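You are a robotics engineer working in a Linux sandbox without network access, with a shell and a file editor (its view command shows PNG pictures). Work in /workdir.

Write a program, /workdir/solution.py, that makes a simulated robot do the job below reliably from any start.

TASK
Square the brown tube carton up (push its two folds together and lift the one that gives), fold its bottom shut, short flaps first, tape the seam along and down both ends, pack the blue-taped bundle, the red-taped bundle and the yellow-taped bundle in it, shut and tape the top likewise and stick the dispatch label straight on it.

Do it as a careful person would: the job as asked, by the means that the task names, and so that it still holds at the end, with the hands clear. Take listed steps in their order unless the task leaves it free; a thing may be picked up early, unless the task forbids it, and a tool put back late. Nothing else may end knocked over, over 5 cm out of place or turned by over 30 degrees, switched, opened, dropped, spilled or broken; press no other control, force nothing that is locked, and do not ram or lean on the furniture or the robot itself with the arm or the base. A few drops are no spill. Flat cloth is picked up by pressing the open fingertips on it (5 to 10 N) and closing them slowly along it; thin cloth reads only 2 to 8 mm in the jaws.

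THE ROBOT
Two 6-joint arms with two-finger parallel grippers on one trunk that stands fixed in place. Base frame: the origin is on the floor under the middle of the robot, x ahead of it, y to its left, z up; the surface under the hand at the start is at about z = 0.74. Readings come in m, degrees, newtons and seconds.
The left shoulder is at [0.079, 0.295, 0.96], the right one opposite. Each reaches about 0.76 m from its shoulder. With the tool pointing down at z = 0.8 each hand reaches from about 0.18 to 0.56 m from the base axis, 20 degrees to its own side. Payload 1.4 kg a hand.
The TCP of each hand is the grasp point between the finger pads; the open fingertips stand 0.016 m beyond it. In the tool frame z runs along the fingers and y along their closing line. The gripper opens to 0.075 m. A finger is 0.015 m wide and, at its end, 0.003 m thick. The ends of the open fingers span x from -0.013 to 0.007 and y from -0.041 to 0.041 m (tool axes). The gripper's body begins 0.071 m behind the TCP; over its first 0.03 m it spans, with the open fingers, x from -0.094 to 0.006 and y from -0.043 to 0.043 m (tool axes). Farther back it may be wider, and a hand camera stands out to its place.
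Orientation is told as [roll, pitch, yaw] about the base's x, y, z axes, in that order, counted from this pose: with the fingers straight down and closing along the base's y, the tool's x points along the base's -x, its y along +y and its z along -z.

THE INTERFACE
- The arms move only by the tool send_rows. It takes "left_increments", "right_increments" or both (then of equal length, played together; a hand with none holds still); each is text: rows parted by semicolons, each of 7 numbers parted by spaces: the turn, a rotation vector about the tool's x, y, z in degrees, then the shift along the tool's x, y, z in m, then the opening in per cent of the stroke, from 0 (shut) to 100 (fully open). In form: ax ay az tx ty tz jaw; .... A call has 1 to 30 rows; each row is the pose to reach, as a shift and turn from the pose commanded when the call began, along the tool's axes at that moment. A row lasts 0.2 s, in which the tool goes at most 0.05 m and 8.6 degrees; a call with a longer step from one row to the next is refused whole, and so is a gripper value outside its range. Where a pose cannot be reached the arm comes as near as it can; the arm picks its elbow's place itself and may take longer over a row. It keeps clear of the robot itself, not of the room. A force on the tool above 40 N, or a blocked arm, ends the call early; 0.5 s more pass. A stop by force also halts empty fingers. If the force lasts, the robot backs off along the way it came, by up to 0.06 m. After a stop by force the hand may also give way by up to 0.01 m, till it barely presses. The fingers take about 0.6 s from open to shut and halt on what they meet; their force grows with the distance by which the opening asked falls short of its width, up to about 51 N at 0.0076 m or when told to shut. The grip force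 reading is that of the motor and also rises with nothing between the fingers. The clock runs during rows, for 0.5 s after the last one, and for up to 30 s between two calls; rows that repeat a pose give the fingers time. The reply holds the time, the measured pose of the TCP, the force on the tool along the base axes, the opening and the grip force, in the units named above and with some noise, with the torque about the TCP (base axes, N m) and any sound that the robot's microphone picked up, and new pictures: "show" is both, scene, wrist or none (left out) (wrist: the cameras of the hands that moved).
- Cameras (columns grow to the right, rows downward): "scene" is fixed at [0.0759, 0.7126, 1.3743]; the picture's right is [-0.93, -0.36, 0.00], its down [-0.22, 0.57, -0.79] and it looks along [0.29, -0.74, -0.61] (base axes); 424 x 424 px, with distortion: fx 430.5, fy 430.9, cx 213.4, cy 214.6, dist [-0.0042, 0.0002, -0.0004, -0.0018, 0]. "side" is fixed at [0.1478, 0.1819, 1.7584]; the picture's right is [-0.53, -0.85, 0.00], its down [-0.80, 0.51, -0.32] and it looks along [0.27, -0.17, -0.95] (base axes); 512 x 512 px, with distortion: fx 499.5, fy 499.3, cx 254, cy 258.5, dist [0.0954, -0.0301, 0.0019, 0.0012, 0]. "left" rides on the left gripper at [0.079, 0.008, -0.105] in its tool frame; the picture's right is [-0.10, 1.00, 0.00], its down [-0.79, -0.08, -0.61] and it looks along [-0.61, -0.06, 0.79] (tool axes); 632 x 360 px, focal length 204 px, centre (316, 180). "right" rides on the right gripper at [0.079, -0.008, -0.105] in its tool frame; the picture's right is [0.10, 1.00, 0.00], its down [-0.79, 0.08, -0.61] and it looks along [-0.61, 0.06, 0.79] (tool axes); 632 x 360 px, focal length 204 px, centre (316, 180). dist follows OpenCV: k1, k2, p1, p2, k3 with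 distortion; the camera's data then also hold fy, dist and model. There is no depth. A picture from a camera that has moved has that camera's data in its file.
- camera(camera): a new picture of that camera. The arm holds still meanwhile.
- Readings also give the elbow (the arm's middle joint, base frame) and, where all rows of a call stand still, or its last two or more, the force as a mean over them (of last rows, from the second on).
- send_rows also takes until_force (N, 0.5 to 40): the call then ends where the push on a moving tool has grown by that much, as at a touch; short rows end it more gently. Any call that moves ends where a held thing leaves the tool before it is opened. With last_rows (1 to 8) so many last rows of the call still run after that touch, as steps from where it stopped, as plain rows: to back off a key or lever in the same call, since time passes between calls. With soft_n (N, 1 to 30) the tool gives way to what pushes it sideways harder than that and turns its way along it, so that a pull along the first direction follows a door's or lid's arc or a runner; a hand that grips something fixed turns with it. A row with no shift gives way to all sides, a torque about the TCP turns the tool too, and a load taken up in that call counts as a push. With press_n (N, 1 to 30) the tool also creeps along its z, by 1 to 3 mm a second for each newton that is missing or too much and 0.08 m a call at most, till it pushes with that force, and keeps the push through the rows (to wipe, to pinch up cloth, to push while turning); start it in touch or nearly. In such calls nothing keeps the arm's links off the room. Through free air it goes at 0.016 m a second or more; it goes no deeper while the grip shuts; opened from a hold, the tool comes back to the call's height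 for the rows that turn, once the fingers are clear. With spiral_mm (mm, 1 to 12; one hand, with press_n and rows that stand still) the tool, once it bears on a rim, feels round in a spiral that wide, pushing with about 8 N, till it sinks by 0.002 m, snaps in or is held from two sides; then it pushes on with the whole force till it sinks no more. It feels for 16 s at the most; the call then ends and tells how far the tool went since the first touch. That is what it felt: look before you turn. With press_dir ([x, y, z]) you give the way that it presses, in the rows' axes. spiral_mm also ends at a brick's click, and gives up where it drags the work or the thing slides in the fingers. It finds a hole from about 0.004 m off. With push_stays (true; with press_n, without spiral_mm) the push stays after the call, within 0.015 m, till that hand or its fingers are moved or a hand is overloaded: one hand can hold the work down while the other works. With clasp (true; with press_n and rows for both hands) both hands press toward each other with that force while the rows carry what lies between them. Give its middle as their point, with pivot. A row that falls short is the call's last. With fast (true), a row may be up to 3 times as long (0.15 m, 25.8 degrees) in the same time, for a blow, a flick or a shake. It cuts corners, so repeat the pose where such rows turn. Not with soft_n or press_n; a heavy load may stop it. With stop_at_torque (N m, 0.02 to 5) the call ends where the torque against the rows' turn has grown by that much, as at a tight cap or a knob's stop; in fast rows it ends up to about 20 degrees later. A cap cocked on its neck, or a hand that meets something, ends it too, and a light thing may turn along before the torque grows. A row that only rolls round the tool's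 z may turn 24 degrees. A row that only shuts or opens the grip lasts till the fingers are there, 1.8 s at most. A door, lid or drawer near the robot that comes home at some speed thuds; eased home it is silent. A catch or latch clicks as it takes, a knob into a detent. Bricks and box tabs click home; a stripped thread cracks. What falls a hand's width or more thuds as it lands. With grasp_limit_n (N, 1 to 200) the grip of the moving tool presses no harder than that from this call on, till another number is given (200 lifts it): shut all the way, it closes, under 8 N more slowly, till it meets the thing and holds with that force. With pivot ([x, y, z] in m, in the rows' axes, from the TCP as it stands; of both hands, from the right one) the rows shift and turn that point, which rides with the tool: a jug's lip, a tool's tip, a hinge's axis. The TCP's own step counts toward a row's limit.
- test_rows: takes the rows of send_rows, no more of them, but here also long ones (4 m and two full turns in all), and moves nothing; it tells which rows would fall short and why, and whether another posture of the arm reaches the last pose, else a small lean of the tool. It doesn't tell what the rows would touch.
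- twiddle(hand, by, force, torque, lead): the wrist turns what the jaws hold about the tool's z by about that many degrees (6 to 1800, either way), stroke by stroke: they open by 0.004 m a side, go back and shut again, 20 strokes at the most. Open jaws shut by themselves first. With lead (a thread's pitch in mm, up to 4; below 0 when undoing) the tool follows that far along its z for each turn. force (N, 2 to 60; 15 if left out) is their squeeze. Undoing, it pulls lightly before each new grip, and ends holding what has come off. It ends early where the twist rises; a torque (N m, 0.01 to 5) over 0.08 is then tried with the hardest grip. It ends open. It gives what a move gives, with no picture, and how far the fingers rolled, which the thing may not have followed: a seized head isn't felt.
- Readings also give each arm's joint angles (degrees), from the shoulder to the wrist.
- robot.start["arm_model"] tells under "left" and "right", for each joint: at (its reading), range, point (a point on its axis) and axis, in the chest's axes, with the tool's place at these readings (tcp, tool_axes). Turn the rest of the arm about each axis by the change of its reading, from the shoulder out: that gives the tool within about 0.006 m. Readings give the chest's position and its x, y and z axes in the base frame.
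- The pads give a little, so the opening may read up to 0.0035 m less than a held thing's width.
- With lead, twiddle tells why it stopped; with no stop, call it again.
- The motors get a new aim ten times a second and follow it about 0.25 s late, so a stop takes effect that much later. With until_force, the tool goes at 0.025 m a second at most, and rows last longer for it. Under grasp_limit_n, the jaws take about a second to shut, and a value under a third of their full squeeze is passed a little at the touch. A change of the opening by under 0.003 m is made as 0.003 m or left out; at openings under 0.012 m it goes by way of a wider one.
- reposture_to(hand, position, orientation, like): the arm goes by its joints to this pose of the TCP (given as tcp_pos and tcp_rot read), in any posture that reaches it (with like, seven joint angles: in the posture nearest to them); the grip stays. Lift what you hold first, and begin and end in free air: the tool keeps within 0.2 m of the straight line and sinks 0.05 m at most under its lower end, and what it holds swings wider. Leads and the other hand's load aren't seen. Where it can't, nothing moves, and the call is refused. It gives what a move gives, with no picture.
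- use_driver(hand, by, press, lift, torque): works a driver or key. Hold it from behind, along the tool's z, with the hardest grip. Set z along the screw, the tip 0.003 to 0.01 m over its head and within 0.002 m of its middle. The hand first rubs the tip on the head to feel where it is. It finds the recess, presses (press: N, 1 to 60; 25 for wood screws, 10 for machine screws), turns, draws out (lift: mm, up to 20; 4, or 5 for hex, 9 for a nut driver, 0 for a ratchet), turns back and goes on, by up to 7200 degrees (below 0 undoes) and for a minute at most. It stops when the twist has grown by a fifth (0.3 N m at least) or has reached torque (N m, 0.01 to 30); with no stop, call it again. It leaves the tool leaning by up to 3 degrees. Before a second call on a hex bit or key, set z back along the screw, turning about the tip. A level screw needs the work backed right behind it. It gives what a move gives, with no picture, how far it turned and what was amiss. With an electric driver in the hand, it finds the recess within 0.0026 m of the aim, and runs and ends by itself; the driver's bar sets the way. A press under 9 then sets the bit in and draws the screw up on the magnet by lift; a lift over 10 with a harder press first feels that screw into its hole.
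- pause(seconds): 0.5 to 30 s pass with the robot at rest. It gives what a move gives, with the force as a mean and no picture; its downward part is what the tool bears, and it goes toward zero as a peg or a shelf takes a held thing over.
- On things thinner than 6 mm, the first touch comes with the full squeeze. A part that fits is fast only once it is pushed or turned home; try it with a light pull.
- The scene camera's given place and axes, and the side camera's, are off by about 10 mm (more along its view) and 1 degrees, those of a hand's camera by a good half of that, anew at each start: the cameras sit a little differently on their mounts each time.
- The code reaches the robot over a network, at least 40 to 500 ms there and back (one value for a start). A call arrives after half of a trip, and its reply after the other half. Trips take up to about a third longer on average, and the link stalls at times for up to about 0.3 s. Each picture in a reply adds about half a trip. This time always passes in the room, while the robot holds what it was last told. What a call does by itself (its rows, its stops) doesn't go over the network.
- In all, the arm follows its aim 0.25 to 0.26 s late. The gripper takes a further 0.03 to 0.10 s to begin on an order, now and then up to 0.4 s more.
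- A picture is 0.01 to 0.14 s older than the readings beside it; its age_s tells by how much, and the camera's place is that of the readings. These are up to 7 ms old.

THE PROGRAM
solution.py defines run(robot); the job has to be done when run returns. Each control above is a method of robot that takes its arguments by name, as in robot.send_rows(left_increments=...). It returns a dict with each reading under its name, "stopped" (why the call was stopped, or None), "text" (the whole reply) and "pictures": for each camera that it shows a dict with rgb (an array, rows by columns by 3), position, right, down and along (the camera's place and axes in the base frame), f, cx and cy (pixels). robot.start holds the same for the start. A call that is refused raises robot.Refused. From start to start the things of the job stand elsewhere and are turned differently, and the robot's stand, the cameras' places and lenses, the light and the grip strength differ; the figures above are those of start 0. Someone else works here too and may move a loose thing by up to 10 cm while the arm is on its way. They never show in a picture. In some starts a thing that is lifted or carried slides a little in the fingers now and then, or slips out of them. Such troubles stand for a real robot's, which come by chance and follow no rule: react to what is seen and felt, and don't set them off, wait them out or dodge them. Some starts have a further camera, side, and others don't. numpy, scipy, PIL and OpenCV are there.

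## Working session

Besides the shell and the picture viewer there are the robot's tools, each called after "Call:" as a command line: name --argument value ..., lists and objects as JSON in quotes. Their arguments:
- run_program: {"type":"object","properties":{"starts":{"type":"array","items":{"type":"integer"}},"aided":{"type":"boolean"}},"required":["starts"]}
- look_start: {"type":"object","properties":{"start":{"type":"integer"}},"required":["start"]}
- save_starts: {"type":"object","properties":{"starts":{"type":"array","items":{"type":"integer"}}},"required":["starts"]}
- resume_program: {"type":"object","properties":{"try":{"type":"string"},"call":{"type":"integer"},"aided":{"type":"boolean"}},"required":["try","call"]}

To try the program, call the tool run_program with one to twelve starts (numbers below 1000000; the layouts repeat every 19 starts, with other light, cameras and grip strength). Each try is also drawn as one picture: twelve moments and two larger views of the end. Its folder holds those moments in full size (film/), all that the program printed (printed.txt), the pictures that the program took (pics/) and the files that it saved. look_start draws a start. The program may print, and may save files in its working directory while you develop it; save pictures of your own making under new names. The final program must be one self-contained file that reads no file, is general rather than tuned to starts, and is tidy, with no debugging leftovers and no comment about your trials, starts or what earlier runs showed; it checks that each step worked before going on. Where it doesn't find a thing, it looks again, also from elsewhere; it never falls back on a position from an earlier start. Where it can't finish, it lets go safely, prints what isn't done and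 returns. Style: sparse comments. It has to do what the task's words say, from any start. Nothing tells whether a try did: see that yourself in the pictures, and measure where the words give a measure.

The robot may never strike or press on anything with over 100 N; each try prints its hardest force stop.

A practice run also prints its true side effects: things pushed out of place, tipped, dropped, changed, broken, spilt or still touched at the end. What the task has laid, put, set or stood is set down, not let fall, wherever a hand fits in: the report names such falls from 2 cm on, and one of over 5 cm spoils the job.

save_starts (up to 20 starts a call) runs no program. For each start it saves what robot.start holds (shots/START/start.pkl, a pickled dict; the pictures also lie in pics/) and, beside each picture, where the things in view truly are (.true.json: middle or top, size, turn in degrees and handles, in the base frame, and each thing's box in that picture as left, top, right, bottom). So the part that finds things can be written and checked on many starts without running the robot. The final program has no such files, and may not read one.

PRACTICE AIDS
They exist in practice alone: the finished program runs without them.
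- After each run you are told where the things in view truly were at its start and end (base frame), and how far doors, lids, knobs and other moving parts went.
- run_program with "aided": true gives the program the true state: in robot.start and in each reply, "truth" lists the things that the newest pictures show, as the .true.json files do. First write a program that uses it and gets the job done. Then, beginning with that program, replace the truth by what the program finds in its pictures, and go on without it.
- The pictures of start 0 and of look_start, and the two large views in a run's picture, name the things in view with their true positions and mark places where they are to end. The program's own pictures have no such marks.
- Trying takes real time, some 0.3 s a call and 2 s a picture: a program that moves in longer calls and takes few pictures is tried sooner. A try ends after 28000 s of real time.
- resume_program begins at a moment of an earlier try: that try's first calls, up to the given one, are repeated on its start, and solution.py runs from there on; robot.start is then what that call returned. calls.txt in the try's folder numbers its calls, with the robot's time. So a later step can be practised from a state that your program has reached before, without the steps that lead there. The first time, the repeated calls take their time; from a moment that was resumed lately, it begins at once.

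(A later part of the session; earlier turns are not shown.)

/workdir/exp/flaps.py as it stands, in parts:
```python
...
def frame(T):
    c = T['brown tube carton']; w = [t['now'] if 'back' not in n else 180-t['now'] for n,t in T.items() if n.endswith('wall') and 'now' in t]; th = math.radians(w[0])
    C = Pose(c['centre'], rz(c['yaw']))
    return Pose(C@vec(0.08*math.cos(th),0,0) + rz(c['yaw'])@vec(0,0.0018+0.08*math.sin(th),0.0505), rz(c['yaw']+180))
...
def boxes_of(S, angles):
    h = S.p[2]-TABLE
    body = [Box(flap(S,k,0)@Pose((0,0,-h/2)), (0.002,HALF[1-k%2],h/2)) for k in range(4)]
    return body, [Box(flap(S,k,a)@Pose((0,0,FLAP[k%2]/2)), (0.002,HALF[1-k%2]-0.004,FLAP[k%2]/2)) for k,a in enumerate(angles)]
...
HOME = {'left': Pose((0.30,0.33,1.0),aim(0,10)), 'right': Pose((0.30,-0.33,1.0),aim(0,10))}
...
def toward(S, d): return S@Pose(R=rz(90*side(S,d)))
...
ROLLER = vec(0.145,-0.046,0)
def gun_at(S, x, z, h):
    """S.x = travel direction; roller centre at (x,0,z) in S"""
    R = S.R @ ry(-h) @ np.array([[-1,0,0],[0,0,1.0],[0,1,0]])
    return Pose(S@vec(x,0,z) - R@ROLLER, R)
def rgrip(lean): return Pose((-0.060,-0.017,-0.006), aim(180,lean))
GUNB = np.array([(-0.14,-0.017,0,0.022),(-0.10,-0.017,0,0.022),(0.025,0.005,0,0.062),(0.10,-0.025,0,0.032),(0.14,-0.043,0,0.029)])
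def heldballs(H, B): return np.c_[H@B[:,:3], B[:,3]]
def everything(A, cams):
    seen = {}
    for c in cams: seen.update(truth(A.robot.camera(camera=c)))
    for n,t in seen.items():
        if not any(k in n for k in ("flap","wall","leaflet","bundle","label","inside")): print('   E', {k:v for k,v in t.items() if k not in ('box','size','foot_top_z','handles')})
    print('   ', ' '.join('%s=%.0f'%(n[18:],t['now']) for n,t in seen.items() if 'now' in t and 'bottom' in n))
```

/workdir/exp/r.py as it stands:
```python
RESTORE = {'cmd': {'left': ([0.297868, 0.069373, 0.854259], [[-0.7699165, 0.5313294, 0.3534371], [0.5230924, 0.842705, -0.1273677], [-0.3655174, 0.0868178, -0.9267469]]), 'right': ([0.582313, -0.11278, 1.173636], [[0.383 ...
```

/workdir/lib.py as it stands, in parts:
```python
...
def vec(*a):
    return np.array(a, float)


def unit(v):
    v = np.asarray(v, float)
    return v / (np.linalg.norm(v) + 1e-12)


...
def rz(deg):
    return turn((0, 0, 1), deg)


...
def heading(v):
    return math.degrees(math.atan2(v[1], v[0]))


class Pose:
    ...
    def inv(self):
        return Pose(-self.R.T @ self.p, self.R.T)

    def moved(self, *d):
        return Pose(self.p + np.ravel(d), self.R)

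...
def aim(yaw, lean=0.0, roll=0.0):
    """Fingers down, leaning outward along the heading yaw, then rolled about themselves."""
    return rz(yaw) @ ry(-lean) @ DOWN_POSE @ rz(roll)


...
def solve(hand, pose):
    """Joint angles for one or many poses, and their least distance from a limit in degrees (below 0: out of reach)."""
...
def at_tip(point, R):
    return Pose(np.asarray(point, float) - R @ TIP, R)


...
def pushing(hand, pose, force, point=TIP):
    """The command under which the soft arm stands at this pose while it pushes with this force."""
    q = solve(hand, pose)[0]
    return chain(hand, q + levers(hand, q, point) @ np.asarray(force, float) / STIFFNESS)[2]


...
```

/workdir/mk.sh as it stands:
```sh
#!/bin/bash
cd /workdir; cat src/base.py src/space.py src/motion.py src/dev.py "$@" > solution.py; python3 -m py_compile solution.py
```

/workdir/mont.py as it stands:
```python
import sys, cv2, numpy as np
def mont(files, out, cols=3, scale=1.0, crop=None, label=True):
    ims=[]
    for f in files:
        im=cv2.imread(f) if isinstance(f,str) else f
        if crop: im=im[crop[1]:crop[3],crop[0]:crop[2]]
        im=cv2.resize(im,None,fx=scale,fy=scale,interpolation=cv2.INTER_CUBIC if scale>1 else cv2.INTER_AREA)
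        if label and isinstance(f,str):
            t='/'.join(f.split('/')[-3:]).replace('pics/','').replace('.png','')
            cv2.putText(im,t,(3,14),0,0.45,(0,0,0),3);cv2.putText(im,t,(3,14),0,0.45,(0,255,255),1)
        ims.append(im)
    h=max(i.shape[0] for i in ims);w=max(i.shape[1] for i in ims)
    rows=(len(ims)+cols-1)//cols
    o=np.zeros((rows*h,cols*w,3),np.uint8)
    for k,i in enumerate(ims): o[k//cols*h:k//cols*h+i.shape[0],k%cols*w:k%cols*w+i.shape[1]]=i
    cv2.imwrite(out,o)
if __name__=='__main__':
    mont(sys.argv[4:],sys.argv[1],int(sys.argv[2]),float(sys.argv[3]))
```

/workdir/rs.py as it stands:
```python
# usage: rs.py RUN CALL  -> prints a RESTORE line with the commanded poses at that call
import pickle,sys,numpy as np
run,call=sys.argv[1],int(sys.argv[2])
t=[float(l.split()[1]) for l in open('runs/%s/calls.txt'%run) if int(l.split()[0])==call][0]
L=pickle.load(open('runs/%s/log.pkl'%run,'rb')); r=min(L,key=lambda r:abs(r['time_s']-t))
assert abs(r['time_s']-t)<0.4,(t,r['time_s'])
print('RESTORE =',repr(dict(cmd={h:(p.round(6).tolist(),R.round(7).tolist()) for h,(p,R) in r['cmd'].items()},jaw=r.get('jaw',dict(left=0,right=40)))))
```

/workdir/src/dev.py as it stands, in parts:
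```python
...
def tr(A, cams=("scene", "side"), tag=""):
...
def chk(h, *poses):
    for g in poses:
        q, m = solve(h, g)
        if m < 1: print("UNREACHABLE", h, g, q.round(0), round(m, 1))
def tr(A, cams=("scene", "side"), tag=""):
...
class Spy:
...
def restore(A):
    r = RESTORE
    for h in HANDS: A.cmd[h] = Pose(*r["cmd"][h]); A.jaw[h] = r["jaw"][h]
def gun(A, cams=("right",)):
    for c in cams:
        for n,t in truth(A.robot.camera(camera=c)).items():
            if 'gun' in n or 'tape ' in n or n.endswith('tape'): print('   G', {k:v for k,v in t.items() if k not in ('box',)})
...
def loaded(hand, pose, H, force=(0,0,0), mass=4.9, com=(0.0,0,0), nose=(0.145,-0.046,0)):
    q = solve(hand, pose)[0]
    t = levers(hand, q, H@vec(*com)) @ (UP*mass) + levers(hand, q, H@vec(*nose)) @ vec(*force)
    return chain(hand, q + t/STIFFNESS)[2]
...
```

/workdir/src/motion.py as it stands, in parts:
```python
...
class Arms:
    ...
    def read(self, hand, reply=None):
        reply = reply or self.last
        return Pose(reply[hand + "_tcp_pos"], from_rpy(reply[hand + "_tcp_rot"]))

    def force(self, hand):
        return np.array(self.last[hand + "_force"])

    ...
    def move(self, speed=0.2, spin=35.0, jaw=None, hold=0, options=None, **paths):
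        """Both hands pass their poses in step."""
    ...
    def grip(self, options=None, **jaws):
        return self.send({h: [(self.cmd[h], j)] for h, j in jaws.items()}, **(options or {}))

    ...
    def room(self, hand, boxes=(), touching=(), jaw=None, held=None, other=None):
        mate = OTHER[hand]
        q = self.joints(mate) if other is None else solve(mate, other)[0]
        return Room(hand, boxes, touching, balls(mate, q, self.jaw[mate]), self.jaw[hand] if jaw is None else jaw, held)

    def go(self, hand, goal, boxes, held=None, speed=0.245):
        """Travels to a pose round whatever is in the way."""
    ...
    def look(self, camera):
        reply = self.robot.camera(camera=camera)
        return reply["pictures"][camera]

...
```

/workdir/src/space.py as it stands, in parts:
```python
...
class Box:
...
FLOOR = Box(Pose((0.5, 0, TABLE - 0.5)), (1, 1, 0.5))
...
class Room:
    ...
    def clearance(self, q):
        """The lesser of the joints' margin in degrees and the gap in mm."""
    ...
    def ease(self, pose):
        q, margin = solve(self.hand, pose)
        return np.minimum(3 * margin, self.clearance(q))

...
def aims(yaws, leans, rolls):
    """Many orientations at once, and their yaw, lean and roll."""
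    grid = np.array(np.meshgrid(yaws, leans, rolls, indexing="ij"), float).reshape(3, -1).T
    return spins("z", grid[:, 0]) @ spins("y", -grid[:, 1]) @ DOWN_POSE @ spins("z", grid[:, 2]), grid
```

Call:
resume_program --try "063_start5" --call 203 --aided true

```text
start 5: the program ran to its end; ended at 351 s after 15 calls; force stops 0; side effects: tube carton back bottom is still touched; tube carton front bottom is still touched; tc gun is still touched; picture: runs/064_start5/film.png
truly, at the start (base frame, m): brown tube carton middle [0.46, -0.09, 0.742], turned -90.0 degrees; blue-taped bundle middle [0.435, 0.068, 0.758], turned 86.0 degrees; brown tube carton inside top [0.415, -0.09, 0.823], turned -90.0 degrees; red-taped bundle middle [0.426, 0.141, 0.758], turned -94.0 degrees; yellow-taped bundle middle [0.574, 0.281, 0.758], turned -51.0 degrees; dispatch label middle [0.685, -0.3, 0.815], turned -90.0 degrees; brown tube carton front bottom flap middle [0.369, -0.09, 0.742], turned to 0.0 degrees (shut 90.0, open 0.0); brown tube carton left bottom flap middle [0.373, -0.05, 0.748], turned to 0.0 degrees (shut 90.0, open 0.0); brown tube carton back bottom flap middle [0.369, -0.25, 0.751], turned to 0.0 degrees (shut 90.0, open 0.0); brown tube carton left wall middle [0.46, -0.05, 0.748], turned to 2.0 degrees (shut 90.0, open 0.0); brown tube carton back wall middle [0.46, -0.25, 0.751], turned to 178.0 degrees (shut 90.0, open 0.0); brown tube carton front top flap middle [0.551, -0.09, 0.742], turned to 0.0 degrees (shut 90.0, open 0.0); brown tube carton left top flap middle [0.547, -0.05, 0.748], turned to 0.0 degrees (shut 90.0, open 0.0); brown tube carton back top flap middle [0.551, -0.25, 0.751], turned to 0.0 degrees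 (shut 90.0, open 0.0); leaflet middle [0.0, 0.799, 0.873], turned 0.0 degrees
truly, at the end (base frame, m): brown tube carton middle [0.408, -0.111, 0.871], turned -30.0 degrees; blue-taped bundle middle [0.37, 0.31, 0.758], turned 90.0 degrees; brown tube carton inside top [0.449, -0.04, 0.916], turned -30.0 degrees; red-taped bundle middle [0.368, 0.38, 0.758], turned -90.0 degrees; yellow-taped bundle middle [0.58, 0.308, 0.758], turned -66.0 degrees; dispatch label middle [0.685, -0.3, 0.815], turned -90.0 degrees; brown tube carton left bottom flap middle [0.377, 0.003, 0.918], turned to 90.0 degrees (shut 90.0, open 0.0); brown tube carton left wall middle [0.341, 0.022, 0.871], turned to 92.0 degrees (shut 90.0, open 0.0); blue tape gun middle [0.524, -0.087, 1.086], turned -27.0 degrees; brown tube carton back bottom flap middle [0.464, -0.001, 0.922], turned to 90.3 degrees (shut 90.0, open 0.0); brown tube carton front bottom flap middle [0.428, -0.075, 0.922], turned to 90.3 degrees (shut 90.0, open 0.0); brown tube carton back wall middle [0.485, 0.034, 0.871], turned to 88.0 degrees (shut 90.0, open 0.0); brown tube carton left top flap middle [0.341, 0.022, 0.784], turned to 0.1 degrees (shut 90.0, open 0.0); brown tube carton right bottom flap middle [0.516, -0.08, 0.918], turned to 90.0 degrees (shut 90.0, open 0.0); brown tube carton back top flap middle [0.484, 0.033, 0.78], turned to 1.1 degrees (shut 90.0, open 0.0); brown tube carton right wall middle [0.552, -0.099, 0.871], turned to 92.0 degrees (shut 90.0, open 0.0)
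truly, parts that move: brown tube carton front bottom flap turns from 90 (shut) to 0 (open) degrees: 0 at the start, 0 to 90.3 on the way, 90.3 at the end; brown tube carton left bottom flap turns from 90 (shut) to 0 (open) degrees: 0 at the start, 0 to 90 on the way, 90 at the end; brown tube carton back bottom flap turns from 90 (shut) to 0 (open) degrees: 0 at the start, 0 to 90.3 on the way, 90.3 at the end; brown tube carton left wall turns from 90 (shut) to 0 (open) degrees: 2 at the start, 2 to 92 on the way, 92 at the end; brown tube carton back wall turns from 90 (shut) to 0 (open) degrees: 178 at the start, 88 to 178 on the way, 88 at the end; brown tube carton front top flap turns from 90 (shut) to 0 (open) degrees: 0 at the start, 0 to 0 on the way, 0 at the end; brown tube carton left top flap turns from 90 (shut) to 0 (open) degrees: 0 at the start, 0 to 0.1 on the way, 0.1 at the end; brown tube carton back top flap turns from 90 (shut) to 0 (open) degrees: 0 at the start, 0 to 1.6 on the way, 1.1 at the end
   T  ([0.408, -0.11, 0.871], -30.0, 90) [0.449, -0.039, 0.916] kb=90 kt=1 kw=88 fb=90 lb=90 lt=0 lw=92 rb=90 rw=92
   <4 send_rows> heard: rip
touch roller [-0.1441 -0.0025 -0.0479] [ 6.2 -2.  -3.6] gap 117.0
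   E {'name': 'brown tube carton', 'centre': [0.408, -0.11, 0.871], 'yaw': -30.0, 'tilt': 90}
   E {'name': 'blue tape gun', 'centre': [0.571, -0.114, 1.024], 'yaw': -23.0, 'tilt': 92}
    left bottom flap=90 back bottom flap=90 front bottom flap=90 right bottom flap=90
   <8 send_rows> heard: rip
up roller [-0.1439 -0.0015 -0.0033] [ 4.2 -2.5 -5.9] gap 117.0
   E {'name': 'brown tube carton', 'centre': [0.408, -0.11, 0.871], 'yaw': -30.0, 'tilt': 90}
   E {'name': 'blue tape gun', 'centre': [0.571, -0.114, 1.069], 'yaw': -24.0, 'tilt': 92}
    left bottom flap=90 back bottom flap=90 front bottom flap=90 right bottom flap=90
   <12 send_rows> heard: rip, rip
top roller [-0.0992  0.0014  0.0129] [3.1 0.7 0.5] gap 139.0
   E {'name': 'brown tube carton', 'centre': [0.408, -0.111, 0.871], 'yaw': -30.0, 'tilt': 90}
   E {'name': 'blue tape gun', 'centre': [0.524, -0.087, 1.086], 'yaw': -27.0, 'tilt': 91}
    left bottom flap=90 back bottom flap=90 front bottom flap=90 right bottom flap=90
```

```bash
cd /workdir && ls runs/064_start5/pics/*.png; cd runs/064_start5/pics; L=($(ls *left.png)); S=($(ls *side.png)); C=($(ls *scene.png)); python3 - <<E
import cv2,numpy as np
g=lambda x:(255*(x/255.)**0.7).astype(np.uint8)
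r=lambda f,b,s:cv2.resize(cv2.imread(f)[b[1]:b[3],b[0]:b[2]],s,interpolation=cv2.INTER_CUBIC)
a=np.hstack([r(f,(196,60,436,300),(500,500)) for f in "${L[@]}".split()])
b=np.hstack([r(f,(130,60,370,300),(500,500)) for f in "${S[@]}".split()[1:]])
cv2.imwrite('/workdir/v/a.png',g(np.vstack([a,b])))
E
```

```text
runs/064_start5/pics/253_scene.png
runs/064_start5/pics/254_side.png
runs/064_start5/pics/257_side.png
runs/064_start5/pics/258_left.png
runs/064_start5/pics/259_scene.png
runs/064_start5/pics/261_side.png
runs/064_start5/pics/262_left.png
runs/064_start5/pics/263_scene.png
runs/064_start5/pics/265_side.png
runs/064_start5/pics/266_left.png
runs/064_start5/pics/267_scene.png
```

View /workdir/v/a.png

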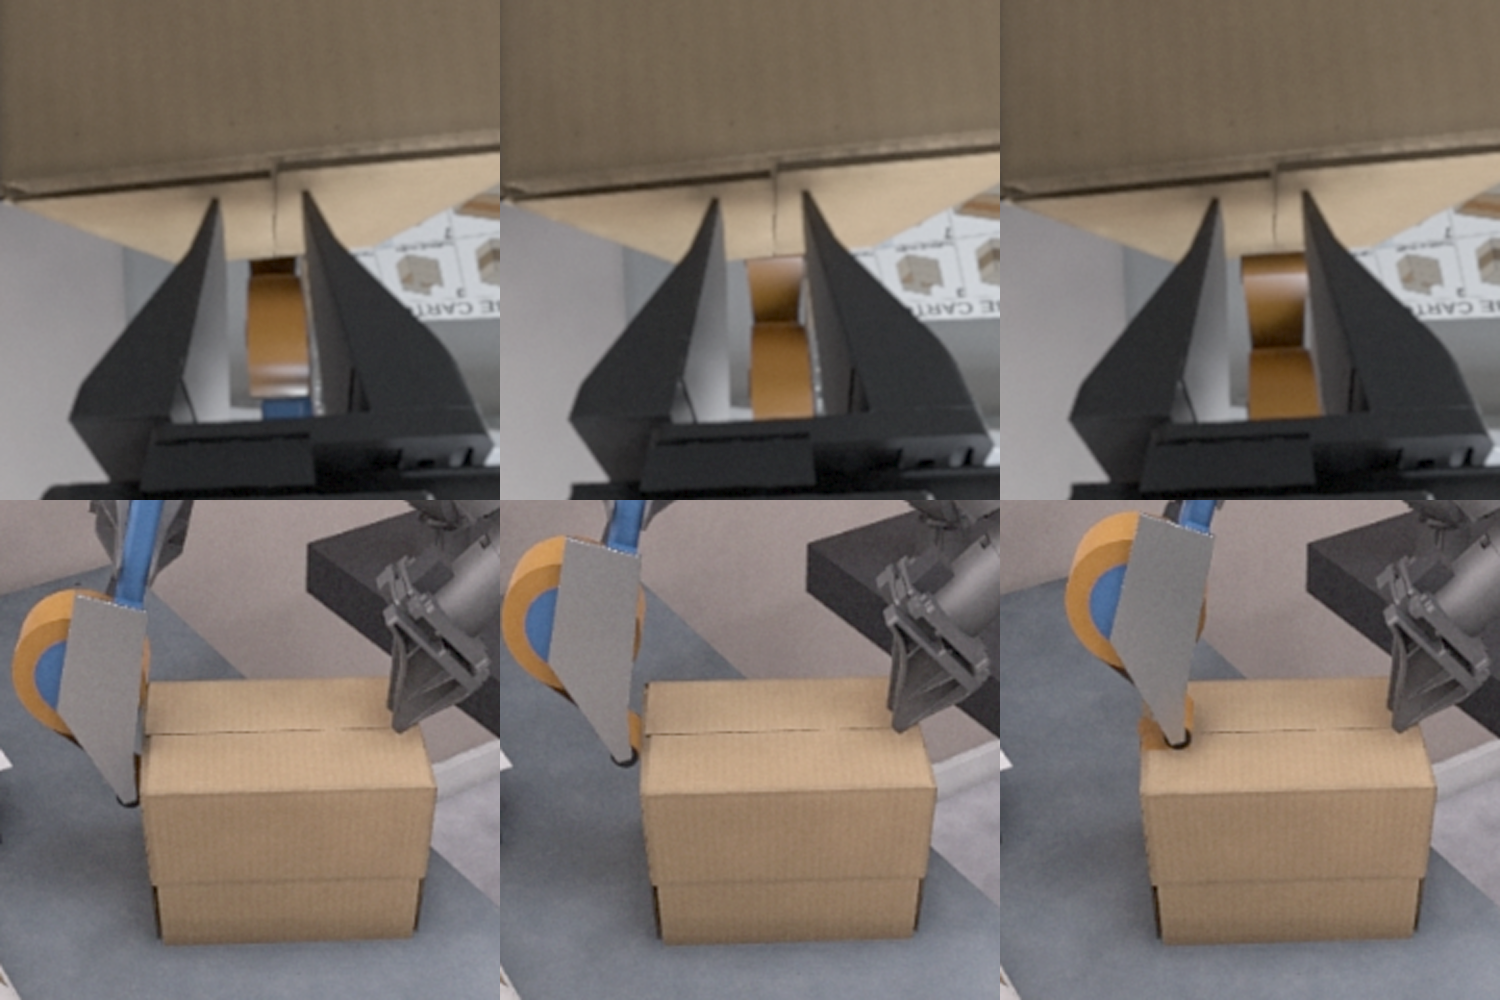

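```bash
cd /workdir
c=$(grep send_rows runs/064_start5/calls.txt | tail -1 | cut -d' ' -f1); echo $c; python3 rs.py 064_start5 $c > exp/r.py && cat > exp/x.py <<'E'
def run(robot):
    robot = Spy(robot); A = Arms(robot); restore(A)
    S = toward(frame(tr(A,('scene','side'))), vec(-1,0,0)); u = S.R[:,0]; n = -S.R[:,1]
    N = rgrip(0); H = N.inv()
    def at(x,z,h,fx=0,fz=0):
        g = gun_at(S,x,z,h)@N; chk('right',g); return loaded('right', g, H, S.R@vec(fx,0,fz))
    def rep(tag):
        print(tag, 'roller', S.inv()@(A.read('right')@(H@ROLLER)), A.force('right'), 'gap', A.room('right').clearance(solve('right',A.read('right'))[0]).round()); everything(A,('side','left'))
    A.move(right=at(-0.03,0.013,70,0,-5), speed=0.04); rep('top')
    def strad(z, f=0): return pushing('left', at_tip(S@vec(0.085,0,z), aim(heading(-u),45)), (0,0,-f))
    A.move(left=[strad(0.005,10),strad(0.01),strad(0.05)], speed=0.1); rep('let go')
    def aside(z, f=0): return pushing('left', at_tip(S@vec(0.02,-0.066,z), aim(heading(-n)+30,50)), (0,0,-f))
    A.move(left=aside(0.05), jaw=dict(left=0), speed=0.15); A.move(left=[aside(0.005),aside(0.003,12)], speed=0.08)
    A.move(right=[at(0.04,0.013,55,0,-5),at(0.11,0.013,35,0,-5)], speed=0.04); rep('end')
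    A.move(right=[at(0.124,0.012,33,-1,-4),at(0.132,0.004,32,-3,-2),at(0.134,-0.01,32,-4),at(0.134,-0.055,32,-4)], speed=0.03); rep('down')
    for h in (42,52,62):
        A.move(right=at(0.134,-0.055,h,-4), speed=0.03, spin=15); rep('h%d'%h)
    A.move(right=at(0.17,-0.055,62), speed=0.05); rep('off')
E
./mk.sh exp/r.py exp/flaps.py exp/x.py
```

```text
215
```

Call:
resume_program --try "064_start5" --call 215 --aided true

```text
start 5: the program ran to its end; ended at 385 s after 29 calls; force stops 0; side effects: tube carton back bottom is still touched; tc gun is still touched; picture: runs/065_start5/film.png
truly, at the start (base frame, m): brown tube carton middle [0.46, -0.09, 0.742], turned -90.0 degrees; blue-taped bundle middle [0.435, 0.068, 0.758], turned 86.0 degrees; brown tube carton inside top [0.415, -0.09, 0.823], turned -90.0 degrees; red-taped bundle middle [0.426, 0.141, 0.758], turned -94.0 degrees; yellow-taped bundle middle [0.574, 0.281, 0.758], turned -51.0 degrees; dispatch label middle [0.685, -0.3, 0.815], turned -90.0 degrees; brown tube carton front bottom flap middle [0.369, -0.09, 0.742], turned to 0.0 degrees (shut 90.0, open 0.0); brown tube carton left bottom flap middle [0.373, -0.05, 0.748], turned to 0.0 degrees (shut 90.0, open 0.0); brown tube carton back bottom flap middle [0.369, -0.25, 0.751], turned to 0.0 degrees (shut 90.0, open 0.0); brown tube carton left wall middle [0.46, -0.05, 0.748], turned to 2.0 degrees (shut 90.0, open 0.0); brown tube carton back wall middle [0.46, -0.25, 0.751], turned to 178.0 degrees (shut 90.0, open 0.0); brown tube carton front top flap middle [0.551, -0.09, 0.742], turned to 0.0 degrees (shut 90.0, open 0.0); brown tube carton left top flap middle [0.547, -0.05, 0.748],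 turned to 0.0 degrees (shut 90.0, open 0.0); brown tube carton back top flap middle [0.551, -0.25, 0.751], turned to 0.0 degrees (shut 90.0, open 0.0); leaflet middle [0.0, 0.799, 0.873], turned 0.0 degrees
truly, at the end (base frame, m): blue-taped bundle middle [0.37, 0.31, 0.758], turned 90.0 degrees; brown tube carton inside top [0.45, -0.038, 0.916], turned -30.0 degrees; red-taped bundle middle [0.368, 0.38, 0.758], turned -90.0 degrees; yellow-taped bundle middle [0.58, 0.308, 0.758], turned -66.0 degrees; dispatch label middle [0.685, -0.3, 0.815], turned -90.0 degrees; brown tube carton back bottom flap middle [0.465, 0.0, 0.922], turned to 90.2 degrees (shut 90.0, open 0.0); brown tube carton back wall middle [0.486, 0.036, 0.871], turned to 88.0 degrees (shut 90.0, open 0.0); blue tape gun middle [0.27, 0.061, 1.015], turned -25.0 degrees; brown tube carton left bottom flap middle [0.378, 0.005, 0.918], turned to 89.9 degrees (shut 90.0, open 0.0); brown tube carton front bottom flap middle [0.429, -0.074, 0.922], turned to 90.2 degrees (shut 90.0, open 0.0); brown tube carton right bottom flap middle [0.517, -0.078, 0.918], turned to 89.9 degrees (shut 90.0, open 0.0); brown tube carton left wall middle [0.342, 0.024, 0.871], turned to 92.0 degrees (shut 90.0, open 0.0); brown tube carton back top flap middle [0.485, 0.034, 0.78], turned to 2.3 degrees (shut 90.0, open 0.0); brown tube carton right wall middle [0.553, -0.097, 0.871], turned to 92.0 degrees (shut 90.0, open 0.0); brown tube carton left top flap middle [0.342, 0.024, 0.784], turned to 0.1 degrees (shut 90.0, open 0.0); brown tube carton right top flap middle [0.553, -0.097, 0.784], turned to 0.0 degrees (shut 90.0, open 0.0)
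truly, parts that move: brown tube carton front bottom flap turns from 90 (shut) to 0 (open) degrees: 0 at the start, 0 to 90.3 on the way, 90.2 at the end; brown tube carton left bottom flap turns from 90 (shut) to 0 (open) degrees: 0 at the start, 0 to 90 on the way, 89.9 at the end; brown tube carton back bottom flap turns from 90 (shut) to 0 (open) degrees: 0 at the start, 0 to 90.3 on the way, 90.2 at the end; brown tube carton left wall turns from 90 (shut) to 0 (open) degrees: 2 at the start, 2 to 92 on the way, 92 at the end; brown tube carton back wall turns from 90 (shut) to 0 (open) degrees: 178 at the start, 88 to 178 on the way, 88 at the end; brown tube carton front top flap turns from 90 (shut) to 0 (open) degrees: 0 at the start, 0 to 0.6 on the way, 0.6 at the end; brown tube carton left top flap turns from 90 (shut) to 0 (open) degrees: 0 at the start, 0 to 0.1 on the way, 0.1 at the end; brown tube carton back top flap turns from 90 (shut) to 0 (open) degrees: 0 at the start, 0 to 2.4 on the way, 2.3 at the end
   T  ([0.408, -0.111, 0.871], -30.0, 90) [0.449, -0.04, 0.916] kb=90 kt=1 kw=88 fb=90 ft=1 lb=90 lt=0 lw=92 rb=90
   <3 send_rows> heard: rip, rip
top roller [-0.0334 -0.0006  0.0136] [ 2.6  0.4 -0.1] gap 108.0
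   E {'name': 'brown tube carton', 'centre': [0.408, -0.111, 0.871], 'yaw': -30.0, 'tilt': 90}
   E {'name': 'blue tape gun', 'centre': [0.465, -0.051, 1.086], 'yaw': -26.0, 'tilt': 92}
    left bottom flap=90 back bottom flap=90 front bottom flap=90 right bottom flap=90
let go roller [-0.0332 -0.0007  0.0136] [0.8 0.1 0.4] gap 19.0
   E {'name': 'brown tube carton', 'centre': [0.408, -0.111, 0.871], 'yaw': -30.0, 'tilt': 90}
   E {'name': 'blue tape gun', 'centre': [0.465, -0.051, 1.086], 'yaw': -26.0, 'tilt': 92}
    left bottom flap=90 back bottom flap=90 front bottom flap=90 right bottom flap=90
   <10 send_rows> heard: rip
   <11 send_rows> heard: rip, rip, rip
end roller [ 0.1101 -0.0024  0.0191] [-0.2 -2.9  0.2] gap 54.0
   E {'name': 'brown tube carton', 'centre': [0.408, -0.111, 0.871], 'yaw': -30.0, 'tilt': 90}
   E {'name': 'blue tape gun', 'centre': [0.268, 0.063, 1.058], 'yaw': -27.0, 'tilt': 92}
    back bottom flap=90 left bottom flap=90 front bottom flap=90 right bottom flap=90
down roller [ 0.1254  0.0026 -0.0461] [-1.4  1.4 -0.6] gap 52.0
   E {'name': 'blue tape gun', 'centre': [0.245, 0.075, 0.984], 'yaw': -29.0, 'tilt': 92}
    back bottom flap=90 left bottom flap=90 front bottom flap=90 right bottom flap=90
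h42 roller [ 0.124   0.0027 -0.0502] [-2.7  1.8 -4.6] gap 77.0
   E {'name': 'blue tape gun', 'centre': [0.263, 0.065, 0.994], 'yaw': -29.0, 'tilt': 91}
    back bottom flap=90 left bottom flap=90 front bottom flap=90 right bottom flap=90
   <21 send_rows> heard: snap
h52 roller [ 0.1231  0.0014 -0.05  ] [-2.7  2.3 -4.1] gap 71.0
   E {'name': 'blue tape gun', 'centre': [0.282, 0.054, 1.006], 'yaw': -28.0, 'tilt': 91}
    back bottom flap=90 left bottom flap=90 front bottom flap=90 right bottom flap=90
h62 roller [ 0.1258 -0.0058 -0.0455] [-5.   2.4 -4.9] gap 58.0
   E {'name': 'blue tape gun', 'centre': [0.303, 0.046, 1.019], 'yaw': -24.0, 'tilt': 93}
    back bottom flap=90 left bottom flap=90 front bottom flap=90 right bottom flap=90
off roller [ 0.1703 -0.0025 -0.0497] [-0.4  0.5 -3.1] gap 62.0
   E {'name': 'blue tape gun', 'centre': [0.27, 0.061, 1.015], 'yaw': -25.0, 'tilt': 92}
    back bottom flap=90 left bottom flap=90 front bottom flap=90 right bottom flap=90
```

```bash
cd /workdir/runs/065_start5/pics; L=($(ls *left.png)); S=($(ls *side.png)); python3 - <<E
import cv2,numpy as np
g=lambda x:(255*(x/255.)**0.7).astype(np.uint8)
r=lambda f,b,s:cv2.resize(cv2.imread(f)[b[1]:b[3],b[0]:b[2]],s,interpolation=cv2.INTER_CUBIC)
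S="${S[@]}".split(); L="${L[@]}".split()
a=np.hstack([r(S[i],(170,90,410,330),(500,500)) for i in (2,3,4)])
b=np.hstack([r(S[i],(170,90,410,330),(500,500)) for i in (6,8)]+[r(L[-1],(136,0,496,360),(500,500))])
cv2.imwrite('/workdir/v/a.png',g(np.vstack([a,b])))
E
```

```text
(no output)
```

View /workdir/v/a.png

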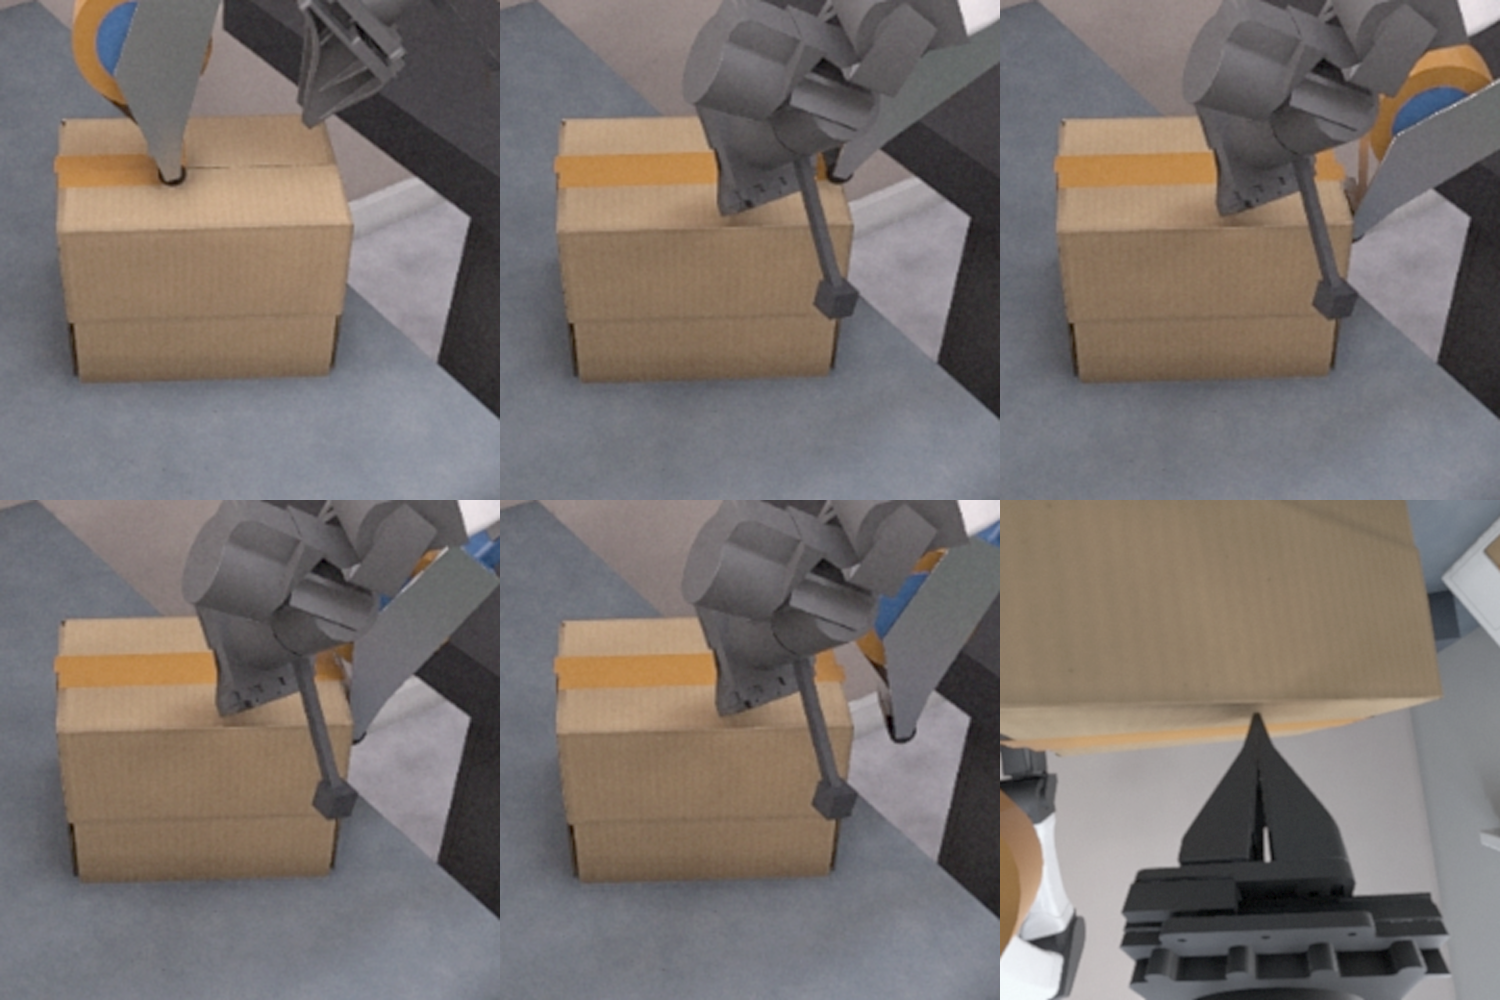

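```bash
cd /workdir
c=$(grep send_rows runs/065_start5/calls.txt | tail -1 | cut -d' ' -f1); echo $c; python3 rs.py 065_start5 $c > exp/r.py && cat >> exp/flaps.py <<'E'
EYE = {h: Pose((0.079,s*0.008,-0.105), np.column_stack([unit((-0.10*s,1,0)),unit((-0.79,-0.08*s,-0.61)),unit((-0.61,-0.06*s,0.79))])) for h,s in (('left',1),('right',-1))}
def view(A, hand, target, froms, obs):
    """best pose with the camera at one of froms looking at target"""
    R, grid = aims(range(-150,151,15), range(-40,91,10), range(-60,61,30)); best=(-99,None)
    for p in froms:
        d = unit(vec(*target)-p); dc = np.einsum('nij,i->nj', R@EYE[hand].R, d)
        ok = (dc[:,2]>0.75)&(dc[:,1]<0.0)&(dc[:,1]>-0.5)
        P = Pose(p-R[ok]@EYE[hand].p, R[ok]); e = A.room(hand,[FLOOR,*obs]).ease(P); e = np.minimum(e,30)+10*dc[ok,2]
        if len(e) and e.max()>best[0]: best=(e.max(),P[e.argmax()])
    return best[1]
E
cat > exp/x.py <<'E'
def run(robot):
    robot = Spy(robot); A = Arms(robot); restore(A)
    S = Pose((0.45,-0.039,0.922), rz(150)); body, fl = boxes_of(S,[90]*4); obs=body+fl
    N = rgrip(0); H = N.inv()
    A.move(left=A.read('left').moved(0.02,0.04,0.04), speed=0.1); A.go('left', HOME['left'], obs)
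    g = Pose((0.44,-0.40,0.769), rz(78))@N
    A.go('right', loaded('right',g.moved(0,0,0.08),H), obs, held=heldballs(H,GUNB), speed=0.15); A.move(right=[loaded('right',g.moved(0,0,0.01),H),g], speed=0.06); A.grip(right=70); A.move(right=g.moved(0,0,0.09)); gun(A)
    A.go('right', view(A,'right',S@vec(-0.12,0,-0.03),[S@vec(-0.12-d,y,z) for d in (0.1,0.15) for y in (0,0.05,0.1) for z in (0,0.05,0.1)],obs+[Box(Pose((0.78,0,0.87)),(0.05,0.4,0.14))]), obs); A.look('right')
    A.go('left', view(A,'left',S@vec(0.12,0,-0.03),[S@vec(0.12+d,y,z) for d in (0.1,0.15) for y in (0,-0.05) for z in (0,0.05)],obs), obs); A.look('left'); tr(A,('scene','side'))
E
./mk.sh exp/r.py exp/flaps.py exp/x.py
```

```text
242
```

Call:
resume_program --try "065_start5" --call 242 --aided true

```text
start 5: the program ran to its end; ended at 421 s after 15 calls; force stops 0; side effects: none; picture: runs/066_start5/film.png
truly, at the start (base frame, m): brown tube carton middle [0.46, -0.09, 0.742], turned -90.0 degrees; blue-taped bundle middle [0.435, 0.068, 0.758], turned 86.0 degrees; brown tube carton inside top [0.415, -0.09, 0.823], turned -90.0 degrees; red-taped bundle middle [0.426, 0.141, 0.758], turned -94.0 degrees; yellow-taped bundle middle [0.574, 0.281, 0.758], turned -51.0 degrees; dispatch label middle [0.685, -0.3, 0.815], turned -90.0 degrees; brown tube carton front bottom flap middle [0.369, -0.09, 0.742], turned to 0.0 degrees (shut 90.0, open 0.0); brown tube carton left bottom flap middle [0.373, -0.05, 0.748], turned to 0.0 degrees (shut 90.0, open 0.0); brown tube carton back bottom flap middle [0.369, -0.25, 0.751], turned to 0.0 degrees (shut 90.0, open 0.0); brown tube carton left wall middle [0.46, -0.05, 0.748], turned to 2.0 degrees (shut 90.0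, open 0.0); brown tube carton back wall middle [0.46, -0.25, 0.751], turned to 178.0 degrees (shut 90.0, open 0.0); brown tube carton front top flap middle [0.551, -0.09, 0.742], turned to 0.0 degrees (shut 90.0, open 0.0); brown tube carton left top flap middle [0.547, -0.05, 0.748], turned to 0.0 degrees (shut 90.0, open 0.0); brown tube carton back top flap middle [0.551, -0.25, 0.751], turned to 0.0 degrees (shut 90.0, open 0.0); leaflet middle [0.0, 0.799, 0.873], turned 0.0 degrees
truly, at the end (base frame, m): brown tube carton middle [0.409, -0.109, 0.871], turned -30.0 degrees; blue-taped bundle middle [0.37, 0.31, 0.758], turned 90.0 degrees; brown tube carton inside top [0.45, -0.038, 0.916], turned -30.0 degrees; red-taped bundle middle [0.368, 0.38, 0.758], turned -90.0 degrees; yellow-taped bundle middle [0.58, 0.308, 0.758], turned -66.0 degrees; dispatch label middle [0.685, -0.3, 0.815], turned -90.0 degrees; brown tube carton left wall middle [0.342, 0.024, 0.871], turned to 92.0 degrees (shut 90.0, open 0.0); brown tube carton left bottom flap middle [0.378, 0.005, 0.918], turned to 89.9 degrees (shut 90.0, open 0.0); brown tube carton right bottom flap middle [0.517, -0.079, 0.918], turned to 89.9 degrees (shut 90.0, open 0.0); brown tube carton right wall middle [0.553, -0.097, 0.871], turned to 92.0 degrees (shut 90.0, open 0.0); brown tube carton left top flap middle [0.342, 0.024, 0.784], turned to 0.1 degrees (shut 90.0, open 0.0); brown tube carton front bottom flap middle [0.429, -0.074, 0.922], turned to 90.2 degrees (shut 90.0, open 0.0); brown tube carton back bottom flap middle [0.465, 0.0, 0.922], turned to 90.2 degrees (shut 90.0, open 0.0); brown tube carton right top flap middle [0.553, -0.098, 0.784], turned to 0.0 degrees (shut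 90.0, open 0.0); brown tube carton back wall middle [0.485, 0.035, 0.871], turned to 88.0 degrees (shut 90.0, open 0.0); brown tube carton front top flap middle [0.409, -0.109, 0.78], turned to 0.7 degrees (shut 90.0, open 0.0)
truly, parts that move: brown tube carton front bottom flap turns from 90 (shut) to 0 (open) degrees: 0 at the start, 0 to 90.3 on the way, 90.2 at the end; brown tube carton left bottom flap turns from 90 (shut) to 0 (open) degrees: 0 at the start, 0 to 90 on the way, 89.9 at the end; brown tube carton back bottom flap turns from 90 (shut) to 0 (open) degrees: 0 at the start, 0 to 90.3 on the way, 90.2 at the end; brown tube carton left wall turns from 90 (shut) to 0 (open) degrees: 2 at the start, 2 to 92 on the way, 92 at the end; brown tube carton back wall turns from 90 (shut) to 0 (open) degrees: 178 at the start, 88 to 178 on the way, 88 at the end; brown tube carton front top flap turns from 90 (shut) to 0 (open) degrees: 0 at the start, 0 to 0.7 on the way, 0.7 at the end; brown tube carton left top flap turns from 90 (shut) to 0 (open) degrees: 0 at the start, 0 to 0.1 on the way, 0.1 at the end; brown tube carton back top flap turns from 90 (shut) to 0 (open) degrees: 0 at the start, 0 to 2.4 on the way, 2.1 at the end
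   G {'name': 'blue tape gun', 'centre': [0.443, -0.402, 0.769], 'size': [0.307, 0.125, 0.058], 'yaw': 76.0, 'tilt': 0, 'foot_top_z': [0.74, 0.798], 'handles': [[0.438, -0.497, 0.769]]}
   T  ([0.409, -0.109, 0.871], -30.0, 90) [0.45, -0.038, 0.916] kb=90 kw=88 fb=90 ft=1 lb=90 lt=0 lw=92 rb=90 rt=0 rw=92
```

```bash
cd /workdir; python3 mont.py v/a.png 2 1.2 $(ls runs/066_start5/pics/*.png | tail -4 | head -3)
```

```text
(no output)
```

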